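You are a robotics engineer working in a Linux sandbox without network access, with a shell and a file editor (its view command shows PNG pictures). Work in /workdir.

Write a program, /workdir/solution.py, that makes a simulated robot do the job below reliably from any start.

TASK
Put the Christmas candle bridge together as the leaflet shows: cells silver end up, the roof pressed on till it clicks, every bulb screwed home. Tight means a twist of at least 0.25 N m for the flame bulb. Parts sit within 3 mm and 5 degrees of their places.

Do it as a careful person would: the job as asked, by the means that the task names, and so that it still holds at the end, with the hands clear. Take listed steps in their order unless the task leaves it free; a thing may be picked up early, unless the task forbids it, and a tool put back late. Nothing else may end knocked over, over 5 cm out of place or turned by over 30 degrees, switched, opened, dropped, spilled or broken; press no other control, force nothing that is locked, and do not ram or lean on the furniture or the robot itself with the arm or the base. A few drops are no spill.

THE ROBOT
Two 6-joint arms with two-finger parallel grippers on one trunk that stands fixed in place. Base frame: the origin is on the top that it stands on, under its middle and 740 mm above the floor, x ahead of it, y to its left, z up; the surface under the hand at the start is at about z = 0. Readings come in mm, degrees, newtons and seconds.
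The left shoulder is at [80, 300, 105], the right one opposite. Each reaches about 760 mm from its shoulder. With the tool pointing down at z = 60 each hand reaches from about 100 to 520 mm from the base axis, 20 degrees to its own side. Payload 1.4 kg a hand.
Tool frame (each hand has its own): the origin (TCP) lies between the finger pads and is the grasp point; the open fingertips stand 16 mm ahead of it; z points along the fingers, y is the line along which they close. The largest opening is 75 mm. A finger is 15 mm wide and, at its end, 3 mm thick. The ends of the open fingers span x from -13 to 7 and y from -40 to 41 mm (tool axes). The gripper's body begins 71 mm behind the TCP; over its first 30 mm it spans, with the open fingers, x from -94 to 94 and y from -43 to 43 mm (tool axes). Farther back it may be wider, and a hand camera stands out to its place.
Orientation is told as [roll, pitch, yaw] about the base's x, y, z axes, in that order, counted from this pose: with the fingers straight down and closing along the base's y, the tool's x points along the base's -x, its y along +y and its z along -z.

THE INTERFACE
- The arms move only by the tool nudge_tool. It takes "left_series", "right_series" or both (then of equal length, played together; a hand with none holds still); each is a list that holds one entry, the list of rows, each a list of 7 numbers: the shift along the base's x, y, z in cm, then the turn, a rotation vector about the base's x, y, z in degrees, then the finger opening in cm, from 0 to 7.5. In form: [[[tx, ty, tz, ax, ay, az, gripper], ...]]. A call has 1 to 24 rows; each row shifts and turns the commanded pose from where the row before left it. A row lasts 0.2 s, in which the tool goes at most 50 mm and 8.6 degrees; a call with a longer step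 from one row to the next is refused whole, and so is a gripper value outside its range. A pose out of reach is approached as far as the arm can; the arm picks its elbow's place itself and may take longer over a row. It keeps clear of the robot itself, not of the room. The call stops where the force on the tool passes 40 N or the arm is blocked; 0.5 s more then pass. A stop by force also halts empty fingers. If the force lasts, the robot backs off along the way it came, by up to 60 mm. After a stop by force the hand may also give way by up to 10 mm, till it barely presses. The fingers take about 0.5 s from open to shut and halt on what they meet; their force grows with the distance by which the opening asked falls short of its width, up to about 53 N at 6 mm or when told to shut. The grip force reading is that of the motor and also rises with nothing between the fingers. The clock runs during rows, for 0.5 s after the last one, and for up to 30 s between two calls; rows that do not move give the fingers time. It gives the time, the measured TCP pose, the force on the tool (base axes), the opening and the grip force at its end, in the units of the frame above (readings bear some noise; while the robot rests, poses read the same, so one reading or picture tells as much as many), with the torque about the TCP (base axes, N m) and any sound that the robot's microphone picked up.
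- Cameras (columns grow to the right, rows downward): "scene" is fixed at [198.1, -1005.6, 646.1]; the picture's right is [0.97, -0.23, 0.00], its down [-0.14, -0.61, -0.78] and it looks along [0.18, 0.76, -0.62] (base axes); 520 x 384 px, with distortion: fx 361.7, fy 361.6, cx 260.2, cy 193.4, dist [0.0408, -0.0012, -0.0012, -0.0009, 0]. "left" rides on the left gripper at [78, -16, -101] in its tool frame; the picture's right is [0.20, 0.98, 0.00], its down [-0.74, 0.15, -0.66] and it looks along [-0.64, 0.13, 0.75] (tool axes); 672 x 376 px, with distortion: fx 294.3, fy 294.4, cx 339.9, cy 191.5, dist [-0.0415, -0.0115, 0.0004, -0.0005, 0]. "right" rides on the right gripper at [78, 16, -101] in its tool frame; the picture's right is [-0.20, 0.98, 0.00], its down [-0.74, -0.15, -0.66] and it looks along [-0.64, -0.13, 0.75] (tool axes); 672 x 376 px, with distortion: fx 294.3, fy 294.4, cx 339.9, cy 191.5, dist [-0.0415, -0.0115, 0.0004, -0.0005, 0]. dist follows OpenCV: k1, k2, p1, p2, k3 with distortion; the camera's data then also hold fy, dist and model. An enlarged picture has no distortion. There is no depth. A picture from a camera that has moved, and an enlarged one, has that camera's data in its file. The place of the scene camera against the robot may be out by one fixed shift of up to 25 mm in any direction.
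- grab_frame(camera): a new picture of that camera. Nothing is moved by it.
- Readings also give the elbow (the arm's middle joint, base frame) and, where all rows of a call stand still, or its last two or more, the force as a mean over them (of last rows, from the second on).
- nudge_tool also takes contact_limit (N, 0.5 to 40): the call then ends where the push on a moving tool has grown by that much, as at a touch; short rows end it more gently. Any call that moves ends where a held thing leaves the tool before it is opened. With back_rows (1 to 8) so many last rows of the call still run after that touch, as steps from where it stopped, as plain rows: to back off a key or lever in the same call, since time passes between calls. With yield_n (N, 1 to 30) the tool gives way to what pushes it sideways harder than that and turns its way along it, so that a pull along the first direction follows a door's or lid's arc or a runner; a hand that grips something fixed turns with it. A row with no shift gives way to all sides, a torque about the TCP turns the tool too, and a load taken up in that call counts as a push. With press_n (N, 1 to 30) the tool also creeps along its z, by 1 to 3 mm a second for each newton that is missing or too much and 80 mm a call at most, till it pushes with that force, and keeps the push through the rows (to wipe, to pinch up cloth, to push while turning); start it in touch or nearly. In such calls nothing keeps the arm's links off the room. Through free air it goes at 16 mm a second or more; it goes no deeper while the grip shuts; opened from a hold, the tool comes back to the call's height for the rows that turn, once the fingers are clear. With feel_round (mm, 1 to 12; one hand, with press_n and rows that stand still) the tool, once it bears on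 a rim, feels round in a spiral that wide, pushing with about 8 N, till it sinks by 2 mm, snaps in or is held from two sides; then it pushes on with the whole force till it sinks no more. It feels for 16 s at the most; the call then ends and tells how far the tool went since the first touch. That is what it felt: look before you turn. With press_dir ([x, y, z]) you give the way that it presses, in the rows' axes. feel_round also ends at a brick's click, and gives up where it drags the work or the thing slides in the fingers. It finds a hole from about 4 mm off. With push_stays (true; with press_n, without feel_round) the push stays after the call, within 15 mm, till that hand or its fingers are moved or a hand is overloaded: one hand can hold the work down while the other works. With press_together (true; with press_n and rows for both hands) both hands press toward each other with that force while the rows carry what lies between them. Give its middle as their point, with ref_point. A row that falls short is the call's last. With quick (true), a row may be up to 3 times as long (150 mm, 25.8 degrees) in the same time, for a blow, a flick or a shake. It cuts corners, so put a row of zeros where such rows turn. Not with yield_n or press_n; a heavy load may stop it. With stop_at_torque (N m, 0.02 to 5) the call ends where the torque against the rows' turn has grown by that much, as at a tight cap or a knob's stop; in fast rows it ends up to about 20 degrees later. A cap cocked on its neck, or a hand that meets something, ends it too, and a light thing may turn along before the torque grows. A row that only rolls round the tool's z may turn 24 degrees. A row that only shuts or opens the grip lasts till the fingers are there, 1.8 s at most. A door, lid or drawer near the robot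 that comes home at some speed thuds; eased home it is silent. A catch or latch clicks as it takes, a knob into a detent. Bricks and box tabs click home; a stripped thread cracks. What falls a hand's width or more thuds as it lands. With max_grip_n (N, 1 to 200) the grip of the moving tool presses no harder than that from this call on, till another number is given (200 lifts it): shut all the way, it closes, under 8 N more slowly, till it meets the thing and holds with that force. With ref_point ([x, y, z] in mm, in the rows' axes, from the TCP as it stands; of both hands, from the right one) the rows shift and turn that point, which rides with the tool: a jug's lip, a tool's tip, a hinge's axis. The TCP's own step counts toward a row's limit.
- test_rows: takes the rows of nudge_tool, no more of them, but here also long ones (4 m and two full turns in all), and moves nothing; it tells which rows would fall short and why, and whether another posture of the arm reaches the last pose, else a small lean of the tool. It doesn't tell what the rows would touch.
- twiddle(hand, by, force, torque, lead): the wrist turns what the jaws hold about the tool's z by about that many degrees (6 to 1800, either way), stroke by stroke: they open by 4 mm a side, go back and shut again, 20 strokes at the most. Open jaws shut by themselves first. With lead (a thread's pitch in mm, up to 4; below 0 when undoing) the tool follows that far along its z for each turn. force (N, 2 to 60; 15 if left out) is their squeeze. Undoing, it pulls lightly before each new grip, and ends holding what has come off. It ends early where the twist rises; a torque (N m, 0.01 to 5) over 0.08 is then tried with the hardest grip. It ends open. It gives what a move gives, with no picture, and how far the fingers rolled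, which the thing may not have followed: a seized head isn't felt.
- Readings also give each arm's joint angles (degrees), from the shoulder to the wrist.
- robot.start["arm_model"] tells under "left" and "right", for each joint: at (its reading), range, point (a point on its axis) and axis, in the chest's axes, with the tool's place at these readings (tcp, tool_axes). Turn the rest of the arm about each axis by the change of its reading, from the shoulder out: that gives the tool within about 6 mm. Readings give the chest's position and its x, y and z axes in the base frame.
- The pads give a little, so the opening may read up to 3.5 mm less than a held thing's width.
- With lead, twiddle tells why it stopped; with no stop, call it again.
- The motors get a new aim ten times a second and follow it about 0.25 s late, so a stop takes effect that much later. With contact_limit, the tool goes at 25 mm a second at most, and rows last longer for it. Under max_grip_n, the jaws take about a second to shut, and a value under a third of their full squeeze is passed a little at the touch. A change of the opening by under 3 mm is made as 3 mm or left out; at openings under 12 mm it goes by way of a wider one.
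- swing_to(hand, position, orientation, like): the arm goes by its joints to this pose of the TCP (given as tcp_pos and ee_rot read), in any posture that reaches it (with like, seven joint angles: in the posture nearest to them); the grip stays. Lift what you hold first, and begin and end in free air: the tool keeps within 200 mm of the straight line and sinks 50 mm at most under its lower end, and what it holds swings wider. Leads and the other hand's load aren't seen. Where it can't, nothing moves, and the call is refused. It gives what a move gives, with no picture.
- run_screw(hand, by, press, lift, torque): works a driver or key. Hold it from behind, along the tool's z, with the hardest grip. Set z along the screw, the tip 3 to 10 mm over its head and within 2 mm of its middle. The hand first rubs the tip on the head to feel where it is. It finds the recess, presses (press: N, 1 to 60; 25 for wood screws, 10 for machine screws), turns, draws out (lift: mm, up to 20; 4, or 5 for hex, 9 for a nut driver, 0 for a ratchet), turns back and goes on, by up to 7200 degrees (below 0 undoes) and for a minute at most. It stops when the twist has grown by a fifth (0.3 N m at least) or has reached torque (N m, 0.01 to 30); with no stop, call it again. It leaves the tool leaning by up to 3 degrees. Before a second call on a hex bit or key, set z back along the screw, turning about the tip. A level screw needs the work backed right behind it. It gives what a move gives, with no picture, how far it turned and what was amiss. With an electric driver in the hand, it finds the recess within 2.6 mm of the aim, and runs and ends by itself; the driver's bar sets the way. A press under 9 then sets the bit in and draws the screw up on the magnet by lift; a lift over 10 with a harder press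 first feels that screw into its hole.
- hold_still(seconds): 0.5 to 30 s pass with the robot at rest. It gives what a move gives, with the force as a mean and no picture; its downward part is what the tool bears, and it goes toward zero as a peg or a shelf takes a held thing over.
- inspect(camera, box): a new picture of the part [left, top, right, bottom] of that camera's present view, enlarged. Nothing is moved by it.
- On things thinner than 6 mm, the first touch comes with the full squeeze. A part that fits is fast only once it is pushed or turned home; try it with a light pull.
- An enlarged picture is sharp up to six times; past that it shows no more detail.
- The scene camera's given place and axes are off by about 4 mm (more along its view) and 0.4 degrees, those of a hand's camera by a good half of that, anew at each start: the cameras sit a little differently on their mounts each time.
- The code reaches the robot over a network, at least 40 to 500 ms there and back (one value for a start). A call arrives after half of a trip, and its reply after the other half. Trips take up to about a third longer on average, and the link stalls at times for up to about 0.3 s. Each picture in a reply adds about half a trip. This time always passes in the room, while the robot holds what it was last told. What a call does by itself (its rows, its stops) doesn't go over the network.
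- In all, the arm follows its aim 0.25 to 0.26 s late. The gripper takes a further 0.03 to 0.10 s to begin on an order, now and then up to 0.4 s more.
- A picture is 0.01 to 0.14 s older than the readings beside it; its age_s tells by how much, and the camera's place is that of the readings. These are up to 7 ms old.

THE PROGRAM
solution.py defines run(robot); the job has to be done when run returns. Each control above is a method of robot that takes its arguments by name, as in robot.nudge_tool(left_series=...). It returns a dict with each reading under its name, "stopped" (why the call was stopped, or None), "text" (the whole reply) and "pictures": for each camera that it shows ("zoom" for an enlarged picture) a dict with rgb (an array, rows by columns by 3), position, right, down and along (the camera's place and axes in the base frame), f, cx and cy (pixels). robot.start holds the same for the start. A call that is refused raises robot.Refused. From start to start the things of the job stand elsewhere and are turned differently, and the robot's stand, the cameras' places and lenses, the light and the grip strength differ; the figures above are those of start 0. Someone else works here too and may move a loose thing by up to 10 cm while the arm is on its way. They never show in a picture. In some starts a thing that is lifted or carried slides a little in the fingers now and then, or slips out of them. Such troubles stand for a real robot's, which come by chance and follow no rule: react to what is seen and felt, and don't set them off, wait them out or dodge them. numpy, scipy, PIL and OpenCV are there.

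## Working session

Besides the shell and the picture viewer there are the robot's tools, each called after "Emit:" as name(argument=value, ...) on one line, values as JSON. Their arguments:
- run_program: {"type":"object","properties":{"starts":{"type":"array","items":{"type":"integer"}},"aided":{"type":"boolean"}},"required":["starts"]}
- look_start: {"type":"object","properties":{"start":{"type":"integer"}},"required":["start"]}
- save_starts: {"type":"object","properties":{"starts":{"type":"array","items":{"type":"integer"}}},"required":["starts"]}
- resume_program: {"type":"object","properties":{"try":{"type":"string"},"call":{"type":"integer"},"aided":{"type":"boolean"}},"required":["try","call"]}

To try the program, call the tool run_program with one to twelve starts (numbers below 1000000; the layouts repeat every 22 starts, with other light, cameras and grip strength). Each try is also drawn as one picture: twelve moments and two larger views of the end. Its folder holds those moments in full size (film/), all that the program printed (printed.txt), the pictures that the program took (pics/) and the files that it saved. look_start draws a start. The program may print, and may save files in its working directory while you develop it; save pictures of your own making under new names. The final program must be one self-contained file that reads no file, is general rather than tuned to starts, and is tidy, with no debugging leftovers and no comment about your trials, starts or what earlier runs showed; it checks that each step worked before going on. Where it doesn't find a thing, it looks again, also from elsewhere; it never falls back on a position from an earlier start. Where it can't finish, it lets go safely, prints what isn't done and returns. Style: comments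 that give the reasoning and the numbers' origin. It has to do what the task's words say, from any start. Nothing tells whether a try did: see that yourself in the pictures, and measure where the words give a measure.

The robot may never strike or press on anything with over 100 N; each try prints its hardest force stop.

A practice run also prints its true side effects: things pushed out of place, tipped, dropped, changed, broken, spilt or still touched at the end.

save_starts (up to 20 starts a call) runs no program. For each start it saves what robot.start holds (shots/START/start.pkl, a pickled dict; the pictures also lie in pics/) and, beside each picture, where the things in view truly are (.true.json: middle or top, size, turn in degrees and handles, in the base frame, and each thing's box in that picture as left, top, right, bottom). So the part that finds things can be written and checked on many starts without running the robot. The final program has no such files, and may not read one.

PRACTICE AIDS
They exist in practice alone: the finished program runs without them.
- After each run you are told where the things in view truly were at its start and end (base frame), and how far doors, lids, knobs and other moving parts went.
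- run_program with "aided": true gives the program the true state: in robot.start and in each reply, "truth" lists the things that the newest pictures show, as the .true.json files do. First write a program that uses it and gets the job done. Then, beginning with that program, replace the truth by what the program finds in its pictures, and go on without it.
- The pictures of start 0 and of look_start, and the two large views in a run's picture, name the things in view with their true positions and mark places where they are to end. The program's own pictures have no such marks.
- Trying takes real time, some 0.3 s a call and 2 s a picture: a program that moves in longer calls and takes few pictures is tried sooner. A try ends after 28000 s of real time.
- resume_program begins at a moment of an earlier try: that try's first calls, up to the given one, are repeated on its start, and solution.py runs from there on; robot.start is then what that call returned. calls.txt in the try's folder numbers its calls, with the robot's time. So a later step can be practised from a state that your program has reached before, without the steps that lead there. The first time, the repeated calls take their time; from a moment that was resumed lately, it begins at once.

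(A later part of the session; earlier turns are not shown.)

```bash
cd /workdir && cat src/a_base.py src/b_track.py
```

```text
import copy
import functools
import math

import cv2
import numpy as np
from scipy.spatial import ConvexHull
from scipy.spatial.transform import Rotation

cv2.setNumThreads(1)
HANDS = ("left", "right")
EX, EY, EZ = np.eye(3)
DEG = math.pi / 180


# ---------------------------------------------------------------- geometry (mm, radians)

def rot(v):
    """The rotation matrix of a rotation vector, or a stack of them."""
    v = np.asarray(v, float)
    return cv2.Rodrigues(v)[0] if v.ndim == 1 else Rotation.from_rotvec(v).as_matrix()


def rotvec(R):
    """The rotation vector of R; written out because OpenCV rounds tiny turns to nothing."""
    v = np.array([R[2, 1] - R[1, 2], R[0, 2] - R[2, 0], R[1, 0] - R[0, 1]]) / 2
    s, c = np.linalg.norm(v), (np.trace(R) - 1) / 2
    if c < -0.9:
        return cv2.Rodrigues(np.ascontiguousarray(R))[0].ravel()
    return v * (math.atan2(s, c) / s if s > 1e-9 else 1.0)


def pose(p=(0, 0, 0), R=np.eye(3)):
    """A 4 x 4 pose, or a stack of them."""
    p = np.asarray(p, float)
    T = np.zeros(np.broadcast_shapes(p.shape[:-1], R.shape[:-2]) + (4, 4))
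    T[..., :3, :3], T[..., :3, 3], T[..., 3, 3] = R, p, 1.0
    return T


def inv(T):
    R = np.swapaxes(T[..., :3, :3], -1, -2)
    return pose(-(R @ T[..., :3, 3:])[..., 0], R)


def apply(T, X):
    """Points carried by a pose; a stack of poses gives a stack of point sets."""
    X = np.asarray(X, float) @ np.swapaxes(T[..., :3, :3], -1, -2)
    return X + (T[:3, 3] if T.ndim == 2 else T[..., None, :3, 3])


def unit(v):
    v = np.asarray(v, float)
    return v / np.maximum(np.linalg.norm(v, axis=-1, keepdims=True), 1e-12)


def norm(v):
    return float(np.linalg.norm(v))


def cross(a, b):
    return a[..., [1, 2, 0]] * b[..., [2, 0, 1]] - a[..., [2, 0, 1]] * b[..., [1, 2, 0]]


def angle(a, b):
    return math.atan2(norm(cross(a, b)), float(np.dot(a, b)))


def wrap(a):
    return (a + math.pi) % (2 * math.pi) - math.pi


def turn_between(a, b):
    """The smallest rotation that takes direction a to direction b."""
    n = cross(a, b)
    if norm(n) < 1e-9:
        n = cross(a, EX if abs(a[0]) < 0.9 else EY)
    return rot(unit(n) * angle(a, b))


def shifted(T, d):
    return pose(T[..., :3, 3] + d, T[..., :3, :3])


def turned(T, v, about):
    """T turned by the rotation vector v about a point."""
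    return pose(about, rot(v)) @ shifted(T, -np.asarray(about))


def moved(T, step):
    """T shifted by step[:3] and turned about its own origin by step[3:]."""
    return pose(T[:3, 3] + step[:3], rot(step[3:]) @ T[:3, :3])


def gap(A, B):
    """The step that leads from pose A to pose B."""
    return np.concatenate([B[:3, 3] - A[:3, 3], rotvec(B[:3, :3] @ A[:3, :3].T)])


def on_table(x, y, yaw=0.0):
    return pose((x, y, 0), rot(EZ * yaw))


def yaw_of(T):
    return math.atan2(T[1, 0], T[0, 0])


DOWN = np.diag([-1.0, 1.0, -1.0])


def tool_axes(heading, lean=0.0):
    """Tool axes: the hand's camera looks toward `heading`, and the fingers lean that way from straight down."""
    return rot(np.multiply.outer(heading, EZ)) @ rot(np.multiply.outer(lean, -EY)) @ DOWN


def read_pose(reply, hand):
    roll, pitch, yaw = np.radians(reply[hand + "_ee_rot"])
    return pose(reply[hand + "_tcp_pos"], rot(EZ * yaw) @ rot(EY * pitch) @ rot(EX * roll) @ DOWN)


# ---------------------------------------------------------------- kinematics

class Chain:
    """One arm's kinematics. The link lengths are those of robot.start["arm_model"] folded back to zero angles.

    Its third joint never moves and is left out. All methods also take stacks."""
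    SHOULDER, UPPER, FORE, WRIST, REACH, OFFSET = 20.0, 264.0, (-60.0, 245.0), 74.0, 166.3, 44.0

    def __init__(self, start, hand):
        model = start["arm_model"][hand]
        self.sign = 1.0 if hand == "right" else -1.0
        self.foot = np.array([*model["point"][0][:2], start["chest position"][2]]).round()
        self.limits = np.radians(np.delete(np.array(model["range"], float), 2, axis=0))

    def frames(self, q):
        """The tool's pose, and a point on and the direction of each joint's axis."""
        s, q = self.sign, np.asarray(q)[..., None]
        q1, q2, q3, q4, q5, q6 = (q[..., k, :] for k in range(6))
        out, n = np.cos(q1) * EX + s * np.sin(q1) * EY, np.cos(q1) * EY - s * np.sin(q1) * EX

        def tipped(a):
            return out * np.sin(a) + EZ * np.cos(a), out * np.cos(a) - EZ * np.sin(a)

        shoulder = self.foot + self.SHOULDER * out
        elbow = shoulder + self.UPPER * tipped(q2)[0]
        u, v = tipped(q2 + q3)
        wrist = elbow + self.FORE[1] * u + self.FORE[0] * v
        u, v = tipped(q2 + q3 + q4)
        centre = wrist + self.WRIST * u
        z = u * np.sin(q5) + s * n * np.cos(q5)
        w = cross(z, v)
        x, y = v * np.cos(q6) + s * w * np.sin(q6), w * np.cos(q6) - s * v * np.sin(q6)
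        return (pose(centre + self.REACH * z + self.OFFSET * x, np.stack([x, y, z], -1)),
                np.stack([self.foot + 0 * n, shoulder, elbow, wrist, centre, centre], -2),
                np.stack([s * EZ + 0 * n, n, n, n, s * v, s * z], -2))

    def forward(self, q):
        return self.frames(q)[0]

    def inverse(self, T, strict=False):
        """Joint angles with the elbow up, limits unchecked. Out of reach they are the nearest, or NaN if `strict`."""
        s = self.sign
        x, y, z = (T[..., :3, k] for k in range(3))
        centre = T[..., :3, 3] - self.REACH * z - self.OFFSET * x - self.foot
        q1 = np.arctan2(centre[..., 1], centre[..., 0])
        c, d = np.cos(q1), np.sin(q1)
        z_out, z_across = z[..., 0] * c + z[..., 1] * d, z[..., 1] * c - z[..., 0] * d
        pitch = np.arctan2(z_out, z[..., 2]) % (2 * math.pi)
        q5 = np.arctan2(np.hypot(z_out, z[..., 2]), s * z_across)
        r = np.hypot(centre[..., 0], centre[..., 1]) - self.WRIST * np.sin(pitch) - self.SHOULDER
        h = centre[..., 2] - self.WRIST * np.cos(pitch)
        fore = math.hypot(*self.FORE)
        bend = (r * r + h * h - self.UPPER ** 2 - fore ** 2) / (2 * self.UPPER * fore)
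        bend = np.arccos(np.where(strict & (np.abs(bend) > 1), np.nan, bend.clip(-1, 1)))
        q2 = np.arctan2(r, h) - np.arctan2(fore * np.sin(bend), self.UPPER + fore * np.cos(bend))
        q3 = bend - math.atan2(*self.FORE)
        v = np.stack([c * np.cos(pitch), d * np.cos(pitch), -np.sin(pitch)], -1)
        q6 = s * np.arctan2(-(y * v).sum(-1), (x * v).sum(-1))
        return np.stack([s * q1, q2, q3, wrap(pitch - q2 - q3), q5, q6], -1)


# ---------------------------------------------------------------- shapes

class Solid:
    """A convex piece of a thing: corners for its outline, faces for what it hides."""

    def __init__(self, corners, colour=None, coarse=None):
        self.corners, self.colour = np.array(corners, float), colour
        faces = ConvexHull(self.corners if coarse is None else coarse).equations
        self.faces = np.unique(faces.round(4), axis=0)
        self.centre = (self.corners.min(0) + self.corners.max(0)) / 2
        self.radius = np.linalg.norm(self.corners - self.centre, axis=1).max()

    def entry(self, eye, rays):
        """After how many of its own lengths each ray from the eye enters this solid; infinite if it passes by."""
        rate, room = rays @ self.faces[:, :3].T, -(self.faces[:, :3] @ eye + self.faces[:, 3])
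        t = room / np.where(np.abs(rate) < 1e-9, 1e-9, rate)
        enter, leave = np.where(rate < 0, t, 0).max(1), np.where(rate >= 0, t, np.inf).min(1)
        return np.where(enter < leave, enter, np.inf)

    def hides(self, eye, X):
        """Which points lie behind this solid by more than 1 mm, seen from the eye."""
        return self.entry(eye, X - eye) < 1 - 1.0 / np.linalg.norm(X - eye, axis=1)

    def distance(self, X):
        """A lower bound of the points' distance from the solid; below zero inside."""
        return (X @ self.faces[:, :3].T + self.faces[:, 3]).max(-1)


class Rim:
    """The round mouth of a hole, seen from the side that `facing` points to along z."""

    def __init__(self, centre, radius, colour, facing=1):
        self.centre, self.radius, self.colour, self.facing = np.array(centre, float), radius, colour, facing
        self.corners = ring(radius, 0, 32) + centre


def slab(lo, hi):
    """A box to keep clear of: its pose, half sizes and the radius of its upright edges."""
    lo, hi = np.array(lo, float), np.array(hi, float)
    return pose((lo + hi) / 2), (hi - lo) / 2 - (2, 2, 0), 2.0


def rod(radius, a, b):
    a, b = np.array(a, float), np.array(b, float)
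    return pose((a + b) / 2, turn_between(EZ, b - a)), EZ * norm(b - a) / 2, radius


def ring(radius, z, n):
    a = np.arange(n) * 2 * math.pi / n
    return np.c_[radius * np.cos(a), radius * np.sin(a), np.full(n, float(z))]


def lathe(profile, colour=None, at=(0, 0, 0)):
    """A turned solid from (radius, z) pairs."""
    fine, coarse = (np.vstack([ring(r, z, n) for r, z in profile]) + at for n in (40, 12))
    return Solid(fine, colour, coarse)


def block(lo, hi, colour=None, bevel=0.0):
    lo, hi = np.array(lo, float), np.array(hi, float)
    signs = np.array([[i, j, k] for i in (-1, 1) for j in (-1, 1) for k in (-1, 1)])
    sharp = (lo + hi) / 2 + signs * (hi - lo) / 2
    if not bevel:
        return Solid(sharp, colour)
    fan = np.array([unit([i, j, k]) for i in (0, 1) for j in (0, 1) for k in (0, 1) if i + j + k])
    return Solid(np.vstack([c + bevel * s * (fan - 1) for c, s in zip(sharp, signs)]), colour, sharp)


# ---------------------------------------------------------------- pictures

def feature(rgb, colour):
    """A measure that is higher on a thing of this colour than on what surrounds it; ratios, so light matters little."""
    r, g, b = rgb[..., 0] + 4, rgb[..., 1] + 4, rgb[..., 2] + 4
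    if colour == "red":
        return np.clip((1 - np.maximum(g, b) / r - 0.3) / 0.3, 0, 1)
    if colour in ("dark", "slate"):
        return -np.log(np.maximum(np.maximum(r, g), b))
    if colour == "white":
        return np.log(np.minimum(np.minimum(r, g), b)) - 3 * np.clip(b / r - 1, 0, 0.3)
    if colour == "yellow":
        return np.clip((1 - b / g - 0.05) / 0.6, -0.2, 1)
    if colour == "wood":
        return np.clip((1 - b / g + 0.15) / 0.45, 0, 1)
    if colour == "green":
        return np.clip(1 - r / g, -0.8, 0.5) - np.log(b)  # a cell's shiny edges mirror the table, but darker
    return 0.7 * np.log(g) - np.clip(np.log(b / r) / 0.35, 0, 1)


HAND_FOCUS, TABLE_BLUE = 294.3, np.array([107.0, 130.0, 151.0])


def balance(data):
    """Gains that take out a camera's cast and brightness; the bluest fifth of what is not dark is the table."""
    rgb = data["rgb"][::3, ::3].reshape(-1, 3) + 1.0
    rgb = rgb[rgb[:, 1] > 60]
    blue = np.log(rgb[:, 2] / rgb[:, 0])
    return TABLE_BLUE / np.median(rgb[np.abs(blue - np.percentile(blue, 85)) < 0.07], 0)


class Picture:
    """An undistorted picture; T is the camera's pose (right, down, along) as well as it is known."""
    maps = {}

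    def __init__(self, data, gains=(1, 1, 1)):
        rgb = np.ascontiguousarray(data["rgb"])
        self.h, self.w = rgb.shape[:2]
        self.f, self.c = float(data["f"]), np.array([data["cx"], data["cy"]], float)
        if "dist" in data:
            key = (self.w, self.f, *self.c, *data["dist"])
            if key not in self.maps:
                K, flat = ([[self.f, 0, self.c[0]], [0, fy, self.c[1]], [0, 0, 1]] for fy in (data["fy"], self.f))
                self.maps[key] = cv2.initUndistortRectifyMap(np.array(K), np.array(data["dist"], float), None,
                                                             np.array(flat), (self.w, self.h), cv2.CV_32FC1)
            rgb = cv2.remap(rgb, *self.maps[key], cv2.INTER_CUBIC, borderMode=cv2.BORDER_REPLICATE)
            self.c -= 0.64  # so that whole and enlarged pictures of one view lie on each other
        self.rgb = rgb * np.array(gains, np.float32)
        u, _, v = np.linalg.svd(np.array([data["right"], data["down"], data["along"]], float).T)
        self.given = pose(data["position"], u @ v)
        self.T = self.given
        self.covered = np.zeros((self.h, self.w), np.uint8)

    def pixels(self, C):
        return self.c + self.f * C[..., :2] / np.maximum(C[..., 2:], 1.0)

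    def project(self, X):
        return self.pixels(apply(inv(self.T), X))

    def scale(self, X):
        """Pixels to a millimetre at the point X."""
        return self.f / max((X - self.T[:3, 3]) @ self.T[:3, 2], 0.5 * norm(X - self.T[:3, 3]), 1.0)

    def window(self, uv, half, scale):
        """A square part of this view to draw in, and the affine map that leads there."""
        view, corner = copy.copy(self), np.round(uv - half)
        view.f, view.c = self.f * scale, (self.c - corner) * scale
        view.w = view.h = int(2 * half * scale) + 1
        return view, np.c_[np.eye(2), -corner] * scale

    def rays(self, uv):
        d = (np.asarray(uv, float) - self.c) / self.f
        return np.concatenate([d, np.ones_like(d[..., :1])], -1) @ self.T[:3, :3].T

    def on_level(self, uv, z):
        d = self.rays(uv)
        return self.T[:3, 3] + d * (z - self.T[2, 3]) / np.minimum(d[..., 2:], -1e-3)

    def shows(self, uv, border=3):
        """Which pixels lie in the picture and are not covered by the hand's own fingers."""
        u, v = np.round(uv[..., 0]).astype(int), np.round(uv[..., 1]).astype(int)
        ok = (u >= border) & (v >= border) & (u < self.w - border) & (v < self.h - border)
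        return ok & (self.covered[np.clip(v, 0, self.h - 1), np.clip(u, 0, self.w - 1)] == 0)

    def outline(self, corners, T):
        """The outline of a convex solid at pose T, as points in the camera's axes; None if it is out of sight."""
        C = apply(inv(self.T) @ T, corners)
        near = 0.3 * np.linalg.norm(C, axis=1).min() + 1
        front = C[:, 2] > near
        if front.sum() < 3:
            return None
        if not front.all():
            a, b = C[front][::1 + front.sum() // 30, None], C[~front][None, ::1 + (~front).sum() // 30]
            cut = a + (b - a) * (a[..., 2:] - near) / (a[..., 2:] - b[..., 2:])
            C = np.vstack([C[front], cut.reshape(-1, 3)])
        uv = self.pixels(C)
        if (uv.max(0) < 0).any() or (uv.min(0) > (self.w, self.h)).any():
            return None
        return C[cv2.convexHull(uv.astype(np.float32), returnPoints=False).ravel()]

    def paint(self, mask, solids, T, value=1, margin=0):
        for s in solids:
            C = self.outline(s.corners, T) if isinstance(s, Solid) else None
            if C is not None:
                uv = self.pixels(C).clip(-8e3, 8e3) + margin
                cv2.fillConvexPoly(mask, np.round(uv * 8).astype(np.int32), value, shift=3)
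        return mask

    def blank(self):
        return np.zeros((self.h, self.w), np.uint8)

    def grown(self, mask, by):
        """The mask made wider by so many pixels of a whole picture, or narrower if that is below zero."""
        kernel = cv2.getStructuringElement(cv2.MORPH_ELLIPSE, (2 * round(abs(by) * self.f / HAND_FOCUS) + 1,) * 2)
        return (cv2.dilate if by > 0 else cv2.erode)(mask.astype(np.uint8), kernel)

    def shades(self):
        """Which pixels have the colour of each kind of thing, after the table's blue was balanced to TABLE_BLUE."""
        r, g, b = np.moveaxis(cv2.GaussianBlur(self.rgb, (0, 0), 0.7) + 4, -1, 0)
        red = np.maximum(g, b) < 0.62 * r
        green = (r + b < 1.76 * g) & (r < 0.8 * g) & (b < 1.08 * g)
        gold = (b < 0.56 * g) & ~red & (r > 0.85 * g)
        wood = (b < 0.82 * g) & ~gold & ~red & (r > g)
        return dict(red=red, green=green, gold=gold, wood=wood, warm=gold | wood | (red & (b < 0.6 * g)),
                    cell=green | ((b > 0.72 * r) & (b < 1.2 * r) & (g > 72)),
                    table=(b > 1.25 * r) & ~green & (g > 60), white=(b > 0.87 * r) & (b < 1.17 * r) & (g > 72),
                    dark=(b > r) & (b < 1.32 * r) & (g < 105))


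# ---------------------------------------------------------------- fitting a model's edges to pictures

def edge_points(pic, pieces, T, others, spacing):
    """Points (thing's axes), outward normals (picture) and colours of the edges that the camera can see."""
    to_thing = inv(T) @ pic.T
    eye = to_thing[:3, 3]
    found, polygons = [], {}
    for k, s in enumerate(pieces):
        if isinstance(s, Rim) and s.facing * unit(eye - s.centre)[2] < 0.25:
            continue
        C = pic.outline(s.corners, T) if s.colour else None
        if C is None or len(C) < 3:
            continue
        uv = pic.pixels(C)
        if isinstance(s, Solid):
            polygons[k] = uv
        side = np.roll(uv, -1, 0) - uv
        length = np.linalg.norm(side, axis=1) + 1e-9
        ends = np.cumsum(length)
        at = np.arange(spacing / 2, ends[-1], min(spacing, ends[-1] / 16))
        i = np.searchsorted(ends, at)
        j = (i + 1) % len(C)
        t = (1 - (ends[i] - at) / length[i])[:, None]
        t = t * C[i, 2:] / (t * C[i, 2:] + (1 - t) * C[j, 2:])
        P, n = C[i] + t * (C[j] - C[i]), np.c_[side[i, 1], -side[i, 0]] / length[i, None]
        p = pic.pixels(P)
        ok = pic.shows(p + 2 * n) & pic.shows(p - 2 * n)
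        found.append((apply(to_thing, P[ok]), p[ok], n[ok], np.full(ok.sum(), k)))
    if not found:
        return np.zeros((0, 3)), np.zeros((0, 2)), np.zeros((0, 2)), np.zeros(0, int)
    X, uv, n, owner = (np.concatenate(a) for a in zip(*found))
    keep = np.ones(len(X), bool)
    # An outline in front of another piece of its own colour does not show.
    for colour in {pieces[k].colour for k in polygons}:
        same = [k for k in polygons if pieces[k].colour == colour]
        if len(same) > 1:
            mask = pic.blank()
            for k in same:
                cv2.fillConvexPoly(mask, np.round(polygons[k].clip(-8e3, 8e3) * 8).astype(np.int32), 1, shift=3)
            u, v = np.round(uv + 2.5 * n).astype(int).clip(0, (pic.w - 1, pic.h - 1)).T
            keep &= ~(np.isin(owner, same) & (mask[v, u] > 0))
    for solids, S in [(pieces, T), *others]:
        M = inv(S) @ T
        e, Y = apply(M, eye), apply(M, X)
        rays = (Y - e) / np.linalg.norm(Y - e, axis=1)[:, None]
        for k, s in enumerate(solids):
            if isinstance(s, Solid):
                d = s.centre - e
                near = keep & (d @ d - (rays @ d) ** 2 < s.radius ** 2)
                if solids is pieces:
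                    near &= owner != k
                if near.any():
                    keep[near] = ~s.hides(e, Y[near])
    return X[keep], uv[keep], n[keep], owner[keep]


def find_edges(pic, uv, n, colours, reach):
    """For each point, how far along its normal the colour's edge lies, and whether one was found."""
    steps = np.arange(-reach - 3, reach + 4)
    at = (uv[:, None] + steps[None, :, None] * n[:, None]).astype(np.float32)
    along = np.c_[-n[:, 1], n[:, 0]].astype(np.float32)[:, None]
    rgb = sum(cv2.remap(pic.rgb, at + k * along, None, cv2.INTER_LINEAR, borderMode=cv2.BORDER_REPLICATE)
              for k in (-1, 0, 1)) / 3
    F = np.zeros(rgb.shape[:2], np.float32)
    for colour in set(colours):
        rows = colours == colour
        F[rows] = feature(rgb[rows], colour)

    def drop(values):
        return (values[:, 1:-5] + values[:, 2:-4] - values[:, 4:-2] - values[:, 5:-1]) / 2

    fall = np.minimum(drop(F), 0.9) + 0.05 * (F[:, 2:-4] - F[:, 4:-2])
    if "slate" in colours:  # the roof is darker than the table but may be lighter than its own shadow
        change = np.linalg.norm(drop(np.log(rgb + 4)), axis=-1)
        fall = np.maximum(fall, np.minimum(2.2 * change, 0.17 + 0.3 * change))
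    fall = fall * pic.shows(at[:, 5:-1]) * pic.shows(at[:, 1:-5])
    best = np.argmax(fall * (1 - 0.5 * (steps[3:-3] / (reach + 1)) ** 2), 1)
    rows = np.arange(len(uv))
    # The share of the inner colour in the pixels across the edge places it to a fraction of a pixel.
    window = rgb[rows[:, None], best[:, None] + np.arange(7)]
    inner, outer = window[:, :2].mean(1), window[:, 5:].mean(1)
    step = inner - outer
    share = np.einsum("nkc,nc->nk", window[:, 1:6] - outer[:, None], step) / ((step * step).sum(1)[:, None] + 1e-3)
    good = (fall[rows, best] > 0.17) & (np.linalg.norm(step, axis=1) > 7)
    return best - reach - 2.5 + share.clip(-0.1, 1.1).sum(1), good


class Fit:
    """A fitted pose: info is the inverse covariance of (shift, turn about the thing's origin) in base axes."""

    def __init__(self, T, info, hits, total):
        self.T, self.info, self.hits, self.total = T, info, hits, total
        self.share = hits / max(total, 1)


def fit_edges(views, pieces, T, doubt, reaches, begin=None):
    """Move a model until its edges lie on those in the pictures.

    views holds (picture, what else stands in it); doubt is the covariance of the pose given; reaches are the search
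    widths, from coarse to fine. Their unit is a pixel, or 0.2 mm if that is more: the models are no better."""
    start, prior, T = T, np.linalg.inv(doubt), T if begin is None else begin
    names = np.array([str(s.colour) for s in pieces])
    info, hits, total = np.zeros((6, 6)), 0, 0
    for reach in reaches:
        J, miss, total = [], [], 0
        for pic, others in views:
            grain = max(1.0, 0.2 * pic.scale(T[:3, 3]))
            X, uv, n, owner = edge_points(pic, pieces, T, others, 4 * grain)
            total += len(X)
            if len(X) == 0:
                continue
            d, good = find_edges(pic, uv, n, names[owner], round(reach * grain))
            arm = X[good] @ T[:3, :3].T
            C = apply(inv(pic.T), arm + T[:3, 3])
            g = np.c_[n[good], -(n[good] * C[:, :2]).sum(1) / C[:, 2]] * pic.f / C[:, 2:] @ pic.T[:3, :3].T
            J.append(np.c_[g / grain, cross(arm, g) / grain, np.ones(len(g))])
            miss.append(d[good] / grain)
        if sum(len(m) for m in miss) < 6:
            return Fit(T, np.zeros((6, 6)), 0, total)
        J, miss = np.vstack(J), np.concatenate(miss)
        away = gap(start, T)
        move = np.zeros(7)
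        for scale in np.geomspace(reach, max(0.2 * reach, 0.7), 5):
            r = miss - J @ move
            # Neighbouring edge points share their errors, so many count for little more than twenty.
            w = 1 / (1 + (r / scale) ** 2) ** 2 / max(0.5, 0.1 * reach) ** 2 / (1 + len(r) / 20)
            # The seventh unknown lets blur move all edges in or out by half a unit, which is then not taken for depth.
            full = (J * w[:, None]).T @ J + np.diag([0] * 6 + [1 / 0.5 ** 2])
            move = np.linalg.solve(full + np.pad(prior, (0, 1)), J.T @ (w * miss) - np.r_[prior @ away, 0])
        info = full[:6, :6] - np.outer(full[:6, 6], full[6, :6]) / full[6, 6]
        T = moved(T, move[:6])
        hits = int((np.abs(miss - J @ move) < 1.3).sum())
    return Fit(T, info, hits, total)


def match_outline(pic, kind, votes, uv, extent):
    """Resting poses within `extent` pixels of uv whose outline suits the votes (1 for, -1 against), with scores up to 1.

    The best of each rest and half turn is given, best first."""
    size = kind.radius * pic.scale(pic.on_level(uv, 20))
    view, warp = pic.window(uv, 1.5 * size + extent, min(1.0, (14 + kind.radius / 6) / size))
    field = cv2.warpAffine(votes, warp, (view.w, view.h))
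    trim = [s for s in kind.pieces if s.colour != kind.pieces[0].colour and s.centre[2] > kind.pieces[0].centre[2]]
    best = {}
    for k, (rest, period) in enumerate(kind.rests):
        centre = apply(rest, kind.pieces[0].centre)
        X = pic.on_level(uv, centre[2])
        for yaw in np.arange(0, period + 1e-3 * (period == 0), min(15 * DEG, 20 / kind.radius)):
            T = pose(X, rot(EZ * yaw)) @ shifted(rest, -centre)
            inner = view.paint(view.paint(view.blank(), kind.body, T), trim, T, 0)
            outer = cv2.dilate(inner, np.ones((3, 3), np.uint8), iterations=3)
            if inner.sum() < 8:
                continue
            u, v, w, h = cv2.boundingRect(outer)
            outer -= cv2.dilate(inner, np.ones((3, 3), np.uint8))
            stencil = (inner / inner.sum() - outer / max(outer.sum(), 1)).astype(np.float32)[v:v + h, u:u + w] / 2
            _, score, _, corner = cv2.minMaxLoc(cv2.matchTemplate(field, stencil, cv2.TM_CCORR))
            if score > best.get((k, yaw // math.pi), (0, 0))[1]:
                best[k, yaw // math.pi] = shifted(T, view.on_level(view.project(X) + corner - (u, v), centre[2]) - X), score
    return sorted(best.values(), key=lambda match: -match[1])


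def spread(shift, turn, R=np.eye(3)):
    """The covariance of a pose from standard errors (mm, degrees) along the axes R."""
    B = np.kron(np.eye(2), R)
    return B @ np.diag(np.r_[np.ones(3) * shift, np.ones(3) * turn * DEG] ** 2) @ B.T
```

```bash
cd /workdir && cat src/c_things.py src/d_belief.py
```

```text
# ---------------------------------------------------------------- the things (sizes fitted to enlarged pictures, mm)

class Kind:
    """A kind of thing, with its origin in the middle of its foot and z up its axis.

    pieces are what it shows, prisms what it takes up, and shade its colour class. Each rest is a way that it can lie
    on the table: a pose, and the turn about the upright after which it looks the same again (0: it is round)."""

    def __init__(self, name, count, shade, pieces, prisms, rests, width=0.0):
        self.name, self.count, self.shade, self.pieces, self.prisms = name, count, shade, pieces, prisms
        self.rests, self.width, self.seats = rests, width, ()
        self.body = [s for s in pieces if s.colour in (pieces[0].colour, "silver")]
        corners = np.vstack([s.corners for s in pieces])
        self.low, self.high = corners.min(0), corners.max(0)
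        self.centre, self.radius = (self.low + self.high) / 2, norm(self.high - self.low) / 2
        rng, body = np.random.default_rng(0), pieces[0]
        self.face = np.prod(np.sort(np.ptp(body.corners, axis=0))[1:])
        a, b = body.corners[rng.integers(len(body.corners), size=(2, 48))]
        self.inside = body.centre + 0.85 * (a + rng.random((48, 1)) * (b - a) - body.centre)

    def balls_at(self, T):
        """Balls that fill it out when it is carried at the pose T."""
        size = self.high - self.low
        r = size.min() / 2
        counts = np.ceil((size - 2 * r) / r - 0.1).astype(int) + 1
        X = np.stack(np.meshgrid(*map(np.linspace, self.low + r, self.high - r, counts)), -1).reshape(-1, 3)
        if self.rests[0][1] == 0 and size[0] > size[2]:
            X = ring(size[0] / 2 - r, r, 12)
        return np.c_[apply(T, X), np.full(len(X), r * 1.1)]


def lying(radius):
    return pose((0, 0, radius), rot(EY * math.pi / 2))


def holder(name, half, height, seats, more, prisms=()):
    lo, hi = (-half[0], -half[1], 0), (*half, height)
    kind = Kind(name, 1, "wood", [block(lo, hi, "wood", 1), *more], [slab(lo, hi), *prisms], [(pose(), math.pi)])
    kind.seats = seats
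    return kind


# The bridge's axes: origin on the table under the middle post, x away from the cottage, y along the row.
STEPS = [np.array([0.0, 72.0 * k, 86.9 - 24.0 * abs(k)]) for k in range(-2, 3)]
POST, PLATE_TOP, EAVES, LIP = 65.9, 16.7, 44.3, 50.9
COTTAGE = np.array([-69.8, 0, 0])
CELL_HOLES = [COTTAGE + (0, y, LIP) for y in (-16, 16)]

RED_PARTS = [block((-97, -189, 0), (29, 189, PLATE_TOP), "red", 1.5)] + [
    block((-23.3, y - 35.4, 13), (23.3, y + 35.4, z), "red", 1.5) for _, y, z in STEPS]
WHITE_PARTS = [block(COTTAGE + (-20.8, -33.9, PLATE_TOP), COTTAGE + (20.8, 33.9, EAVES), "white"),
               block(COTTAGE + (-17.4, -30.2, EAVES), COTTAGE + (17.4, 30.2, LIP), "white")]
BRIDGE = Kind("bridge", 1, "red",
              RED_PARTS + WHITE_PARTS + [lathe([(7, 0), (7, POST)], "dark", s) for s in STEPS]
              + [Rim(s + EZ * POST, 5.5, "dark") for s in STEPS] + [Rim(c, 7.6, "dark") for c in CELL_HOLES],
              [slab(s.corners.min(0), s.corners.max(0)) for s in RED_PARTS + WHITE_PARTS]
              + [rod(7, s, s + EZ * POST) for s in STEPS], [(pose(), 2 * math.pi)])

CELL = Kind("cell", 2, "cell", [lathe([(6.75, 0), (6.75, 33.4)], "green"), lathe([(6.95, 33.4), (6.95, 47.5)]),
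                                lathe([(6.95, 47.5), (6.95, 48.3)], "silver")],
            [rod(7, (0, 0, 0), (0, 0, 50))], [(pose(), 0), (lying(7), 2 * math.pi)], 14)
ROOF = Kind("roof", 1, "dark",
            [Solid([(x, y, z) for x, z in ((-21.2, 0), (21.2, 0), (-21.2, 24.3), (21.2, 24.3), (0, 40.7))
                    for y in (-34.2, 34.2)], "slate")],
            [slab((-21.2, -34.2, 0), (21.2, 34.2, 29)), slab((-13, -34.2, 0), (13, 34.2, 41))], [(pose(), math.pi)], 42)
DISH = Kind("dish", 5, "warm", [lathe([(20.65, 0), (20.65, 10.8)], "yellow")], [rod(21, (0, 0, 0), (0, 0, 12))],
            [(pose(), 0)], 42)
SLEEVE = Kind("sleeve", 5, "white",
              [lathe([(10.8, 0), (10.8, 61.2)], "white"), Rim((0, 0, 61.2), 7.7, "dark"), Rim((0, 0, 0), 7.7, "dark", -1)],
              [rod(11, (0, 0, 0), (0, 0, 62))], [(pose(), 0), (lying(11), math.pi)], 22)
BULB = Kind("bulb", 5, "warm",
            [lathe([(7.3, 9.6), (9.7, 13.8), (10.3, 20), (10.3, 27.7), (7.8, 37.6), (1.3, 54)], "yellow"),
             lathe([(4.4, 0.5), (4.4, 9.6)])],
            [rod(4.5, (0, 0, 0), (0, 0, 54)), rod(10.4, (0, 0, 10), (0, 0, 33)), rod(8.5, (0, 0, 33), (0, 0, 44))],
            [(lying(10.3), 2 * math.pi)], 21)
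PARTS = (CELL, ROOF, DISH, SLEEVE, BULB)

ROW = 47.8 * np.arange(-2, 3)
HOLDERS = (holder("bulb strip", (22, 119), 17.8, [(BULB, (0, y, 9)) for y in ROW], [Rim((0, y, 17.8), 4.9, "dark") for y in ROW]),
           holder("peg strip", (21.4, 119), 11.8, [(SLEEVE, (0, y, 12)) for y in ROW],
                  [lathe([(6.4, 11.8), (6.4, 33.1)], "wood", (0, y, 0)) for y in ROW], [rod(6.5, (0, y, 0), (0, y, 33.5)) for y in ROW]),
           holder("cell block", (19.9, 42), 22.1, [(CELL, (0, y, 5)) for y in (-21, 21)],
                  [Rim((0, y, 22.1), 7.7, "dark") for y in (-21, 21)]))

# The leaflet stands like a tent; its origin is in the middle of the front edge. Sizes include 8 mm to spare.
LEAFLET = Kind("leaflet", 1, "white", [Solid([(x, y, z) for x, z in ((-8, 0), (148, 273), (160, 273), (260, 0))
                                             for y in (-221, 221)])],
               [(pose((0, 0, 0), rot(EY * 30 * DEG)) @ T, half, r) for T, half, r in [slab((-7, -221, -10), (60, 221, 312))]]
               + [slab((120, -221, 0), (260, 221, 200))], [(pose(), 2 * math.pi)])
TABLE = np.array([(-470, -690), (350, 690)])  # in the bridge's axes; a wall stands behind its far edge

# A finger's sections: z, the x of its two edges, and the y of its two faces counted from the pad.
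FINGER = np.array([(16, 6.5, -5.6, -0.1, 2.9), (-10.1, 7, -27.3, 0.5, 6.8), (-53.9, 8, -55.3, 2.8, 24), (-70, 8.4, -72, 2, 24)])
LINK = Kind("stretch of an arm", 0, None, [lathe([(30, -42), (46, -15), (46, 15), (30, 42)])], [], [])
CARRIAGE = [block((-94, -46, -100), (16, 46, -66))]


def fingers(opening):
    pieces = []
    for side in (-1, 1):
        cuts = [[(x, side * (opening / 2 + y), z) for x in (near, far) for y in (inner, outer)]
                for z, near, far, inner, outer in FINGER]
        pieces += [Solid(cuts[0] + cuts[1], "dark"), Solid(cuts[1] + cuts[2] + cuts[3], "dark")]
    return pieces


# ---------------------------------------------------------------- what is known, and how well

class Arm(Chain):
    """An arm together with the errors of its readings, which are some millimetres and degrees.

    The errors are a pose of the foot, a pose of the camera on the wrist, and five terms for each joint: an offset,
    an eccentric encoder (sine, cosine), sag under the links' weight, and a rest that only holds nearby."""
    WEIGHTS = np.array([12.0, 10.0, 4.5, 3.5, 7.0])  # newtons; rough values do, since the sag per N m is learned
    NEARBY, NEARBY_RANGE = 0.08 * DEG, 10 * DEG
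    DOUBT = np.r_[[12, 12, 8], np.radians(np.r_[[1.5] * 3, [1, 1, 1, 3, 3, 3], [0.25] * 12, [0, .1, .1, .5, .5, .5]]),
                  [NEARBY] * 6, [4, 4, 4], np.radians([1.5] * 3)]

    def __init__(self, start, hand):
        super().__init__(start, hand)
        self.hand = hand
        self.base, self.slack = pose(self.foot), np.zeros((5, 6))
        self.camera = inv(read_pose(start, hand)) @ Picture(start["pictures"][hand]).given
        self.tcp = inv(self.camera)  # the point between the pads, as the camera sees it
        self.q = self.inverse(read_pose(start, hand))

    def terms(self, q):
        T, points, axes = self.frames(q)
        middles = np.concatenate([(points[..., 1:5, :] + points[..., 2:6, :]) / 2,
                                  points[..., 5:, :] + 70 * T[..., None, :3, 2]], -2)
        carried = np.triu(np.ones((6, 5)), -1) * self.WEIGHTS / 1000
        moments = carried @ middles - carried.sum(1)[:, None] * points
        torque = moments[..., 0] * axes[..., 1] - moments[..., 1] * axes[..., 0]
        return np.stack([np.ones_like(q), np.sin(q), np.cos(q), torque, np.ones_like(q)], -2)

    def links(self, q):
        """For joint readings q: the camera's true pose, and the joints' true points and axes."""
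        T, points, axes = self.frames(q + (self.terms(q) * self.slack).sum(-2))
        B = self.base @ pose(-self.foot)
        return B @ T @ self.camera, apply(B, points), axes @ B[:3, :3].T

    def eye(self, q=None):
        return self.links(self.q if q is None else q)[0]

    def tool(self, q=None):
        return self.eye(q) @ self.tcp

    def solve(self, T):
        """The joint readings at which the tool truly stands at T; NaN where it cannot."""
        true = self.inverse(pose(self.foot) @ inv(self.base) @ T @ inv(self.camera @ self.tcp), strict=True)
        q = true - self.slack[0]
        for _ in range(2):
            q = true - (self.terms(q) * self.slack).sum(-2)
        return q

    def leeway(self, q):
        """How far the nearest joint is from its limit; the elbow counts as stretched 12 degrees before it is."""
        low = np.maximum(self.limits[:, 0], np.radians([-180, -180, 26, -180, -180, -180]))
        return np.nan_to_num(np.minimum(q - low, self.limits[:, 1] - q).min(-1), nan=-9.0)

    def effect(self, X):
        """How each error term moves a thing at X that rides with the camera."""
        eye, points, axes = self.links(self.q)

        def about(directions, origins):
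            return np.vstack([cross(directions, X - origins).T, directions.T])

        joints = about(axes, points)
        return np.hstack([np.eye(6)[:, :3], about(np.eye(3), self.base[:3, 3]), *(joints * t for t in self.terms(self.q)),
                          np.vstack([eye[:3, :3], np.zeros((3, 3))]), about(eye[:3, :3].T, eye[:3, 3])])

    def amend(self, step):
        self.base = moved(self.base, step[:6])
        self.slack = self.slack + step[6:36].reshape(5, 6)
        self.camera = self.camera @ pose(step[36:39], rot(step[39:]))


class Thing:
    """Something on the table. `holder` is the arm that carries it, and `grip` its pose in that tool's axes."""

    def __init__(self, kind, T):
        self.kind, self.T = kind, T
        self.holder = self.grip = self.grip_doubt = self.hold = self.place = None
        self.sightings = self.misses = self.failures = 0

    def amend(self, step):
        self.T = moved(self.T, step)


class Belief:
    """A Kalman filter over the arms' errors and the things' poses: every look at a thing also calibrates the arm."""

    def __init__(self):
        self.members, self.P = [], np.zeros((0, 0))

    def add(self, member, cov):
        n = len(self.P)
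        self.P = np.pad(self.P, (0, len(cov)))
        self.P[n:, n:] = cov
        member.slot = np.arange(n, len(self.P))
        self.members.append(member)

    def remove(self, member):
        if member in self.members:
            self.members.remove(member)
            self.P = np.delete(np.delete(self.P, member.slot, 0), member.slot, 1)
            for other in self.members:
                other.slot = other.slot - len(member.slot) * (other.slot[0] > member.slot[0])

    def doubt(self, member):
        return self.P[np.ix_(member.slot, member.slot)]

    def loosen(self, member, cov):
        self.P[np.ix_(member.slot, member.slot)] += cov

    def arrive(self, arm, q):
        """The arm now reads q: what only held near its last posture fades."""
        if norm(q - arm.q) > 1e-6:
            keep = 0.97 * np.exp(-np.abs(q - arm.q) / arm.NEARBY_RANGE)
            nearby = arm.slot[30:36]
            self.P[nearby] *= keep[:, None]
            self.P[:, nearby] *= keep
            self.P[nearby, nearby] += (1 - keep ** 2) * arm.NEARBY ** 2
            arm.slack[4] *= keep
            arm.q = q

    def seen_from(self, arm, thing):
        """How the thing's pose against the arm's camera hangs on the unknowns, and that pose's covariance."""
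        H = np.zeros((6, len(self.P)))
        H[:, thing.slot] = np.eye(6)
        if arm:
            H[:, arm.slot] = -arm.effect(thing.T[:3, 3])
        return H, H @ self.P @ H.T

    def absorb(self, H, S, step, info):
        """Take in a fit that began with the covariance S, moved by `step` and brought the information `info`."""
        gain = np.linalg.solve(S, H @ self.P).T
        self.P -= gain @ (S - np.linalg.inv(np.linalg.inv(S) + info)) @ gain.T
        self.P = (self.P + self.P.T) / 2
        change = gain @ step
        for member in self.members:
            member.amend(change[member.slot])

    def pin(self, arm, thing, T, cov):
        """The thing is at T, within that covariance: in the room, or against the arm's hand if one is given."""
        H, S = self.seen_from(arm, thing)
        self.absorb(H, S, S @ np.linalg.solve(S + cov, gap(thing.T, T)), np.linalg.inv(cov))
```

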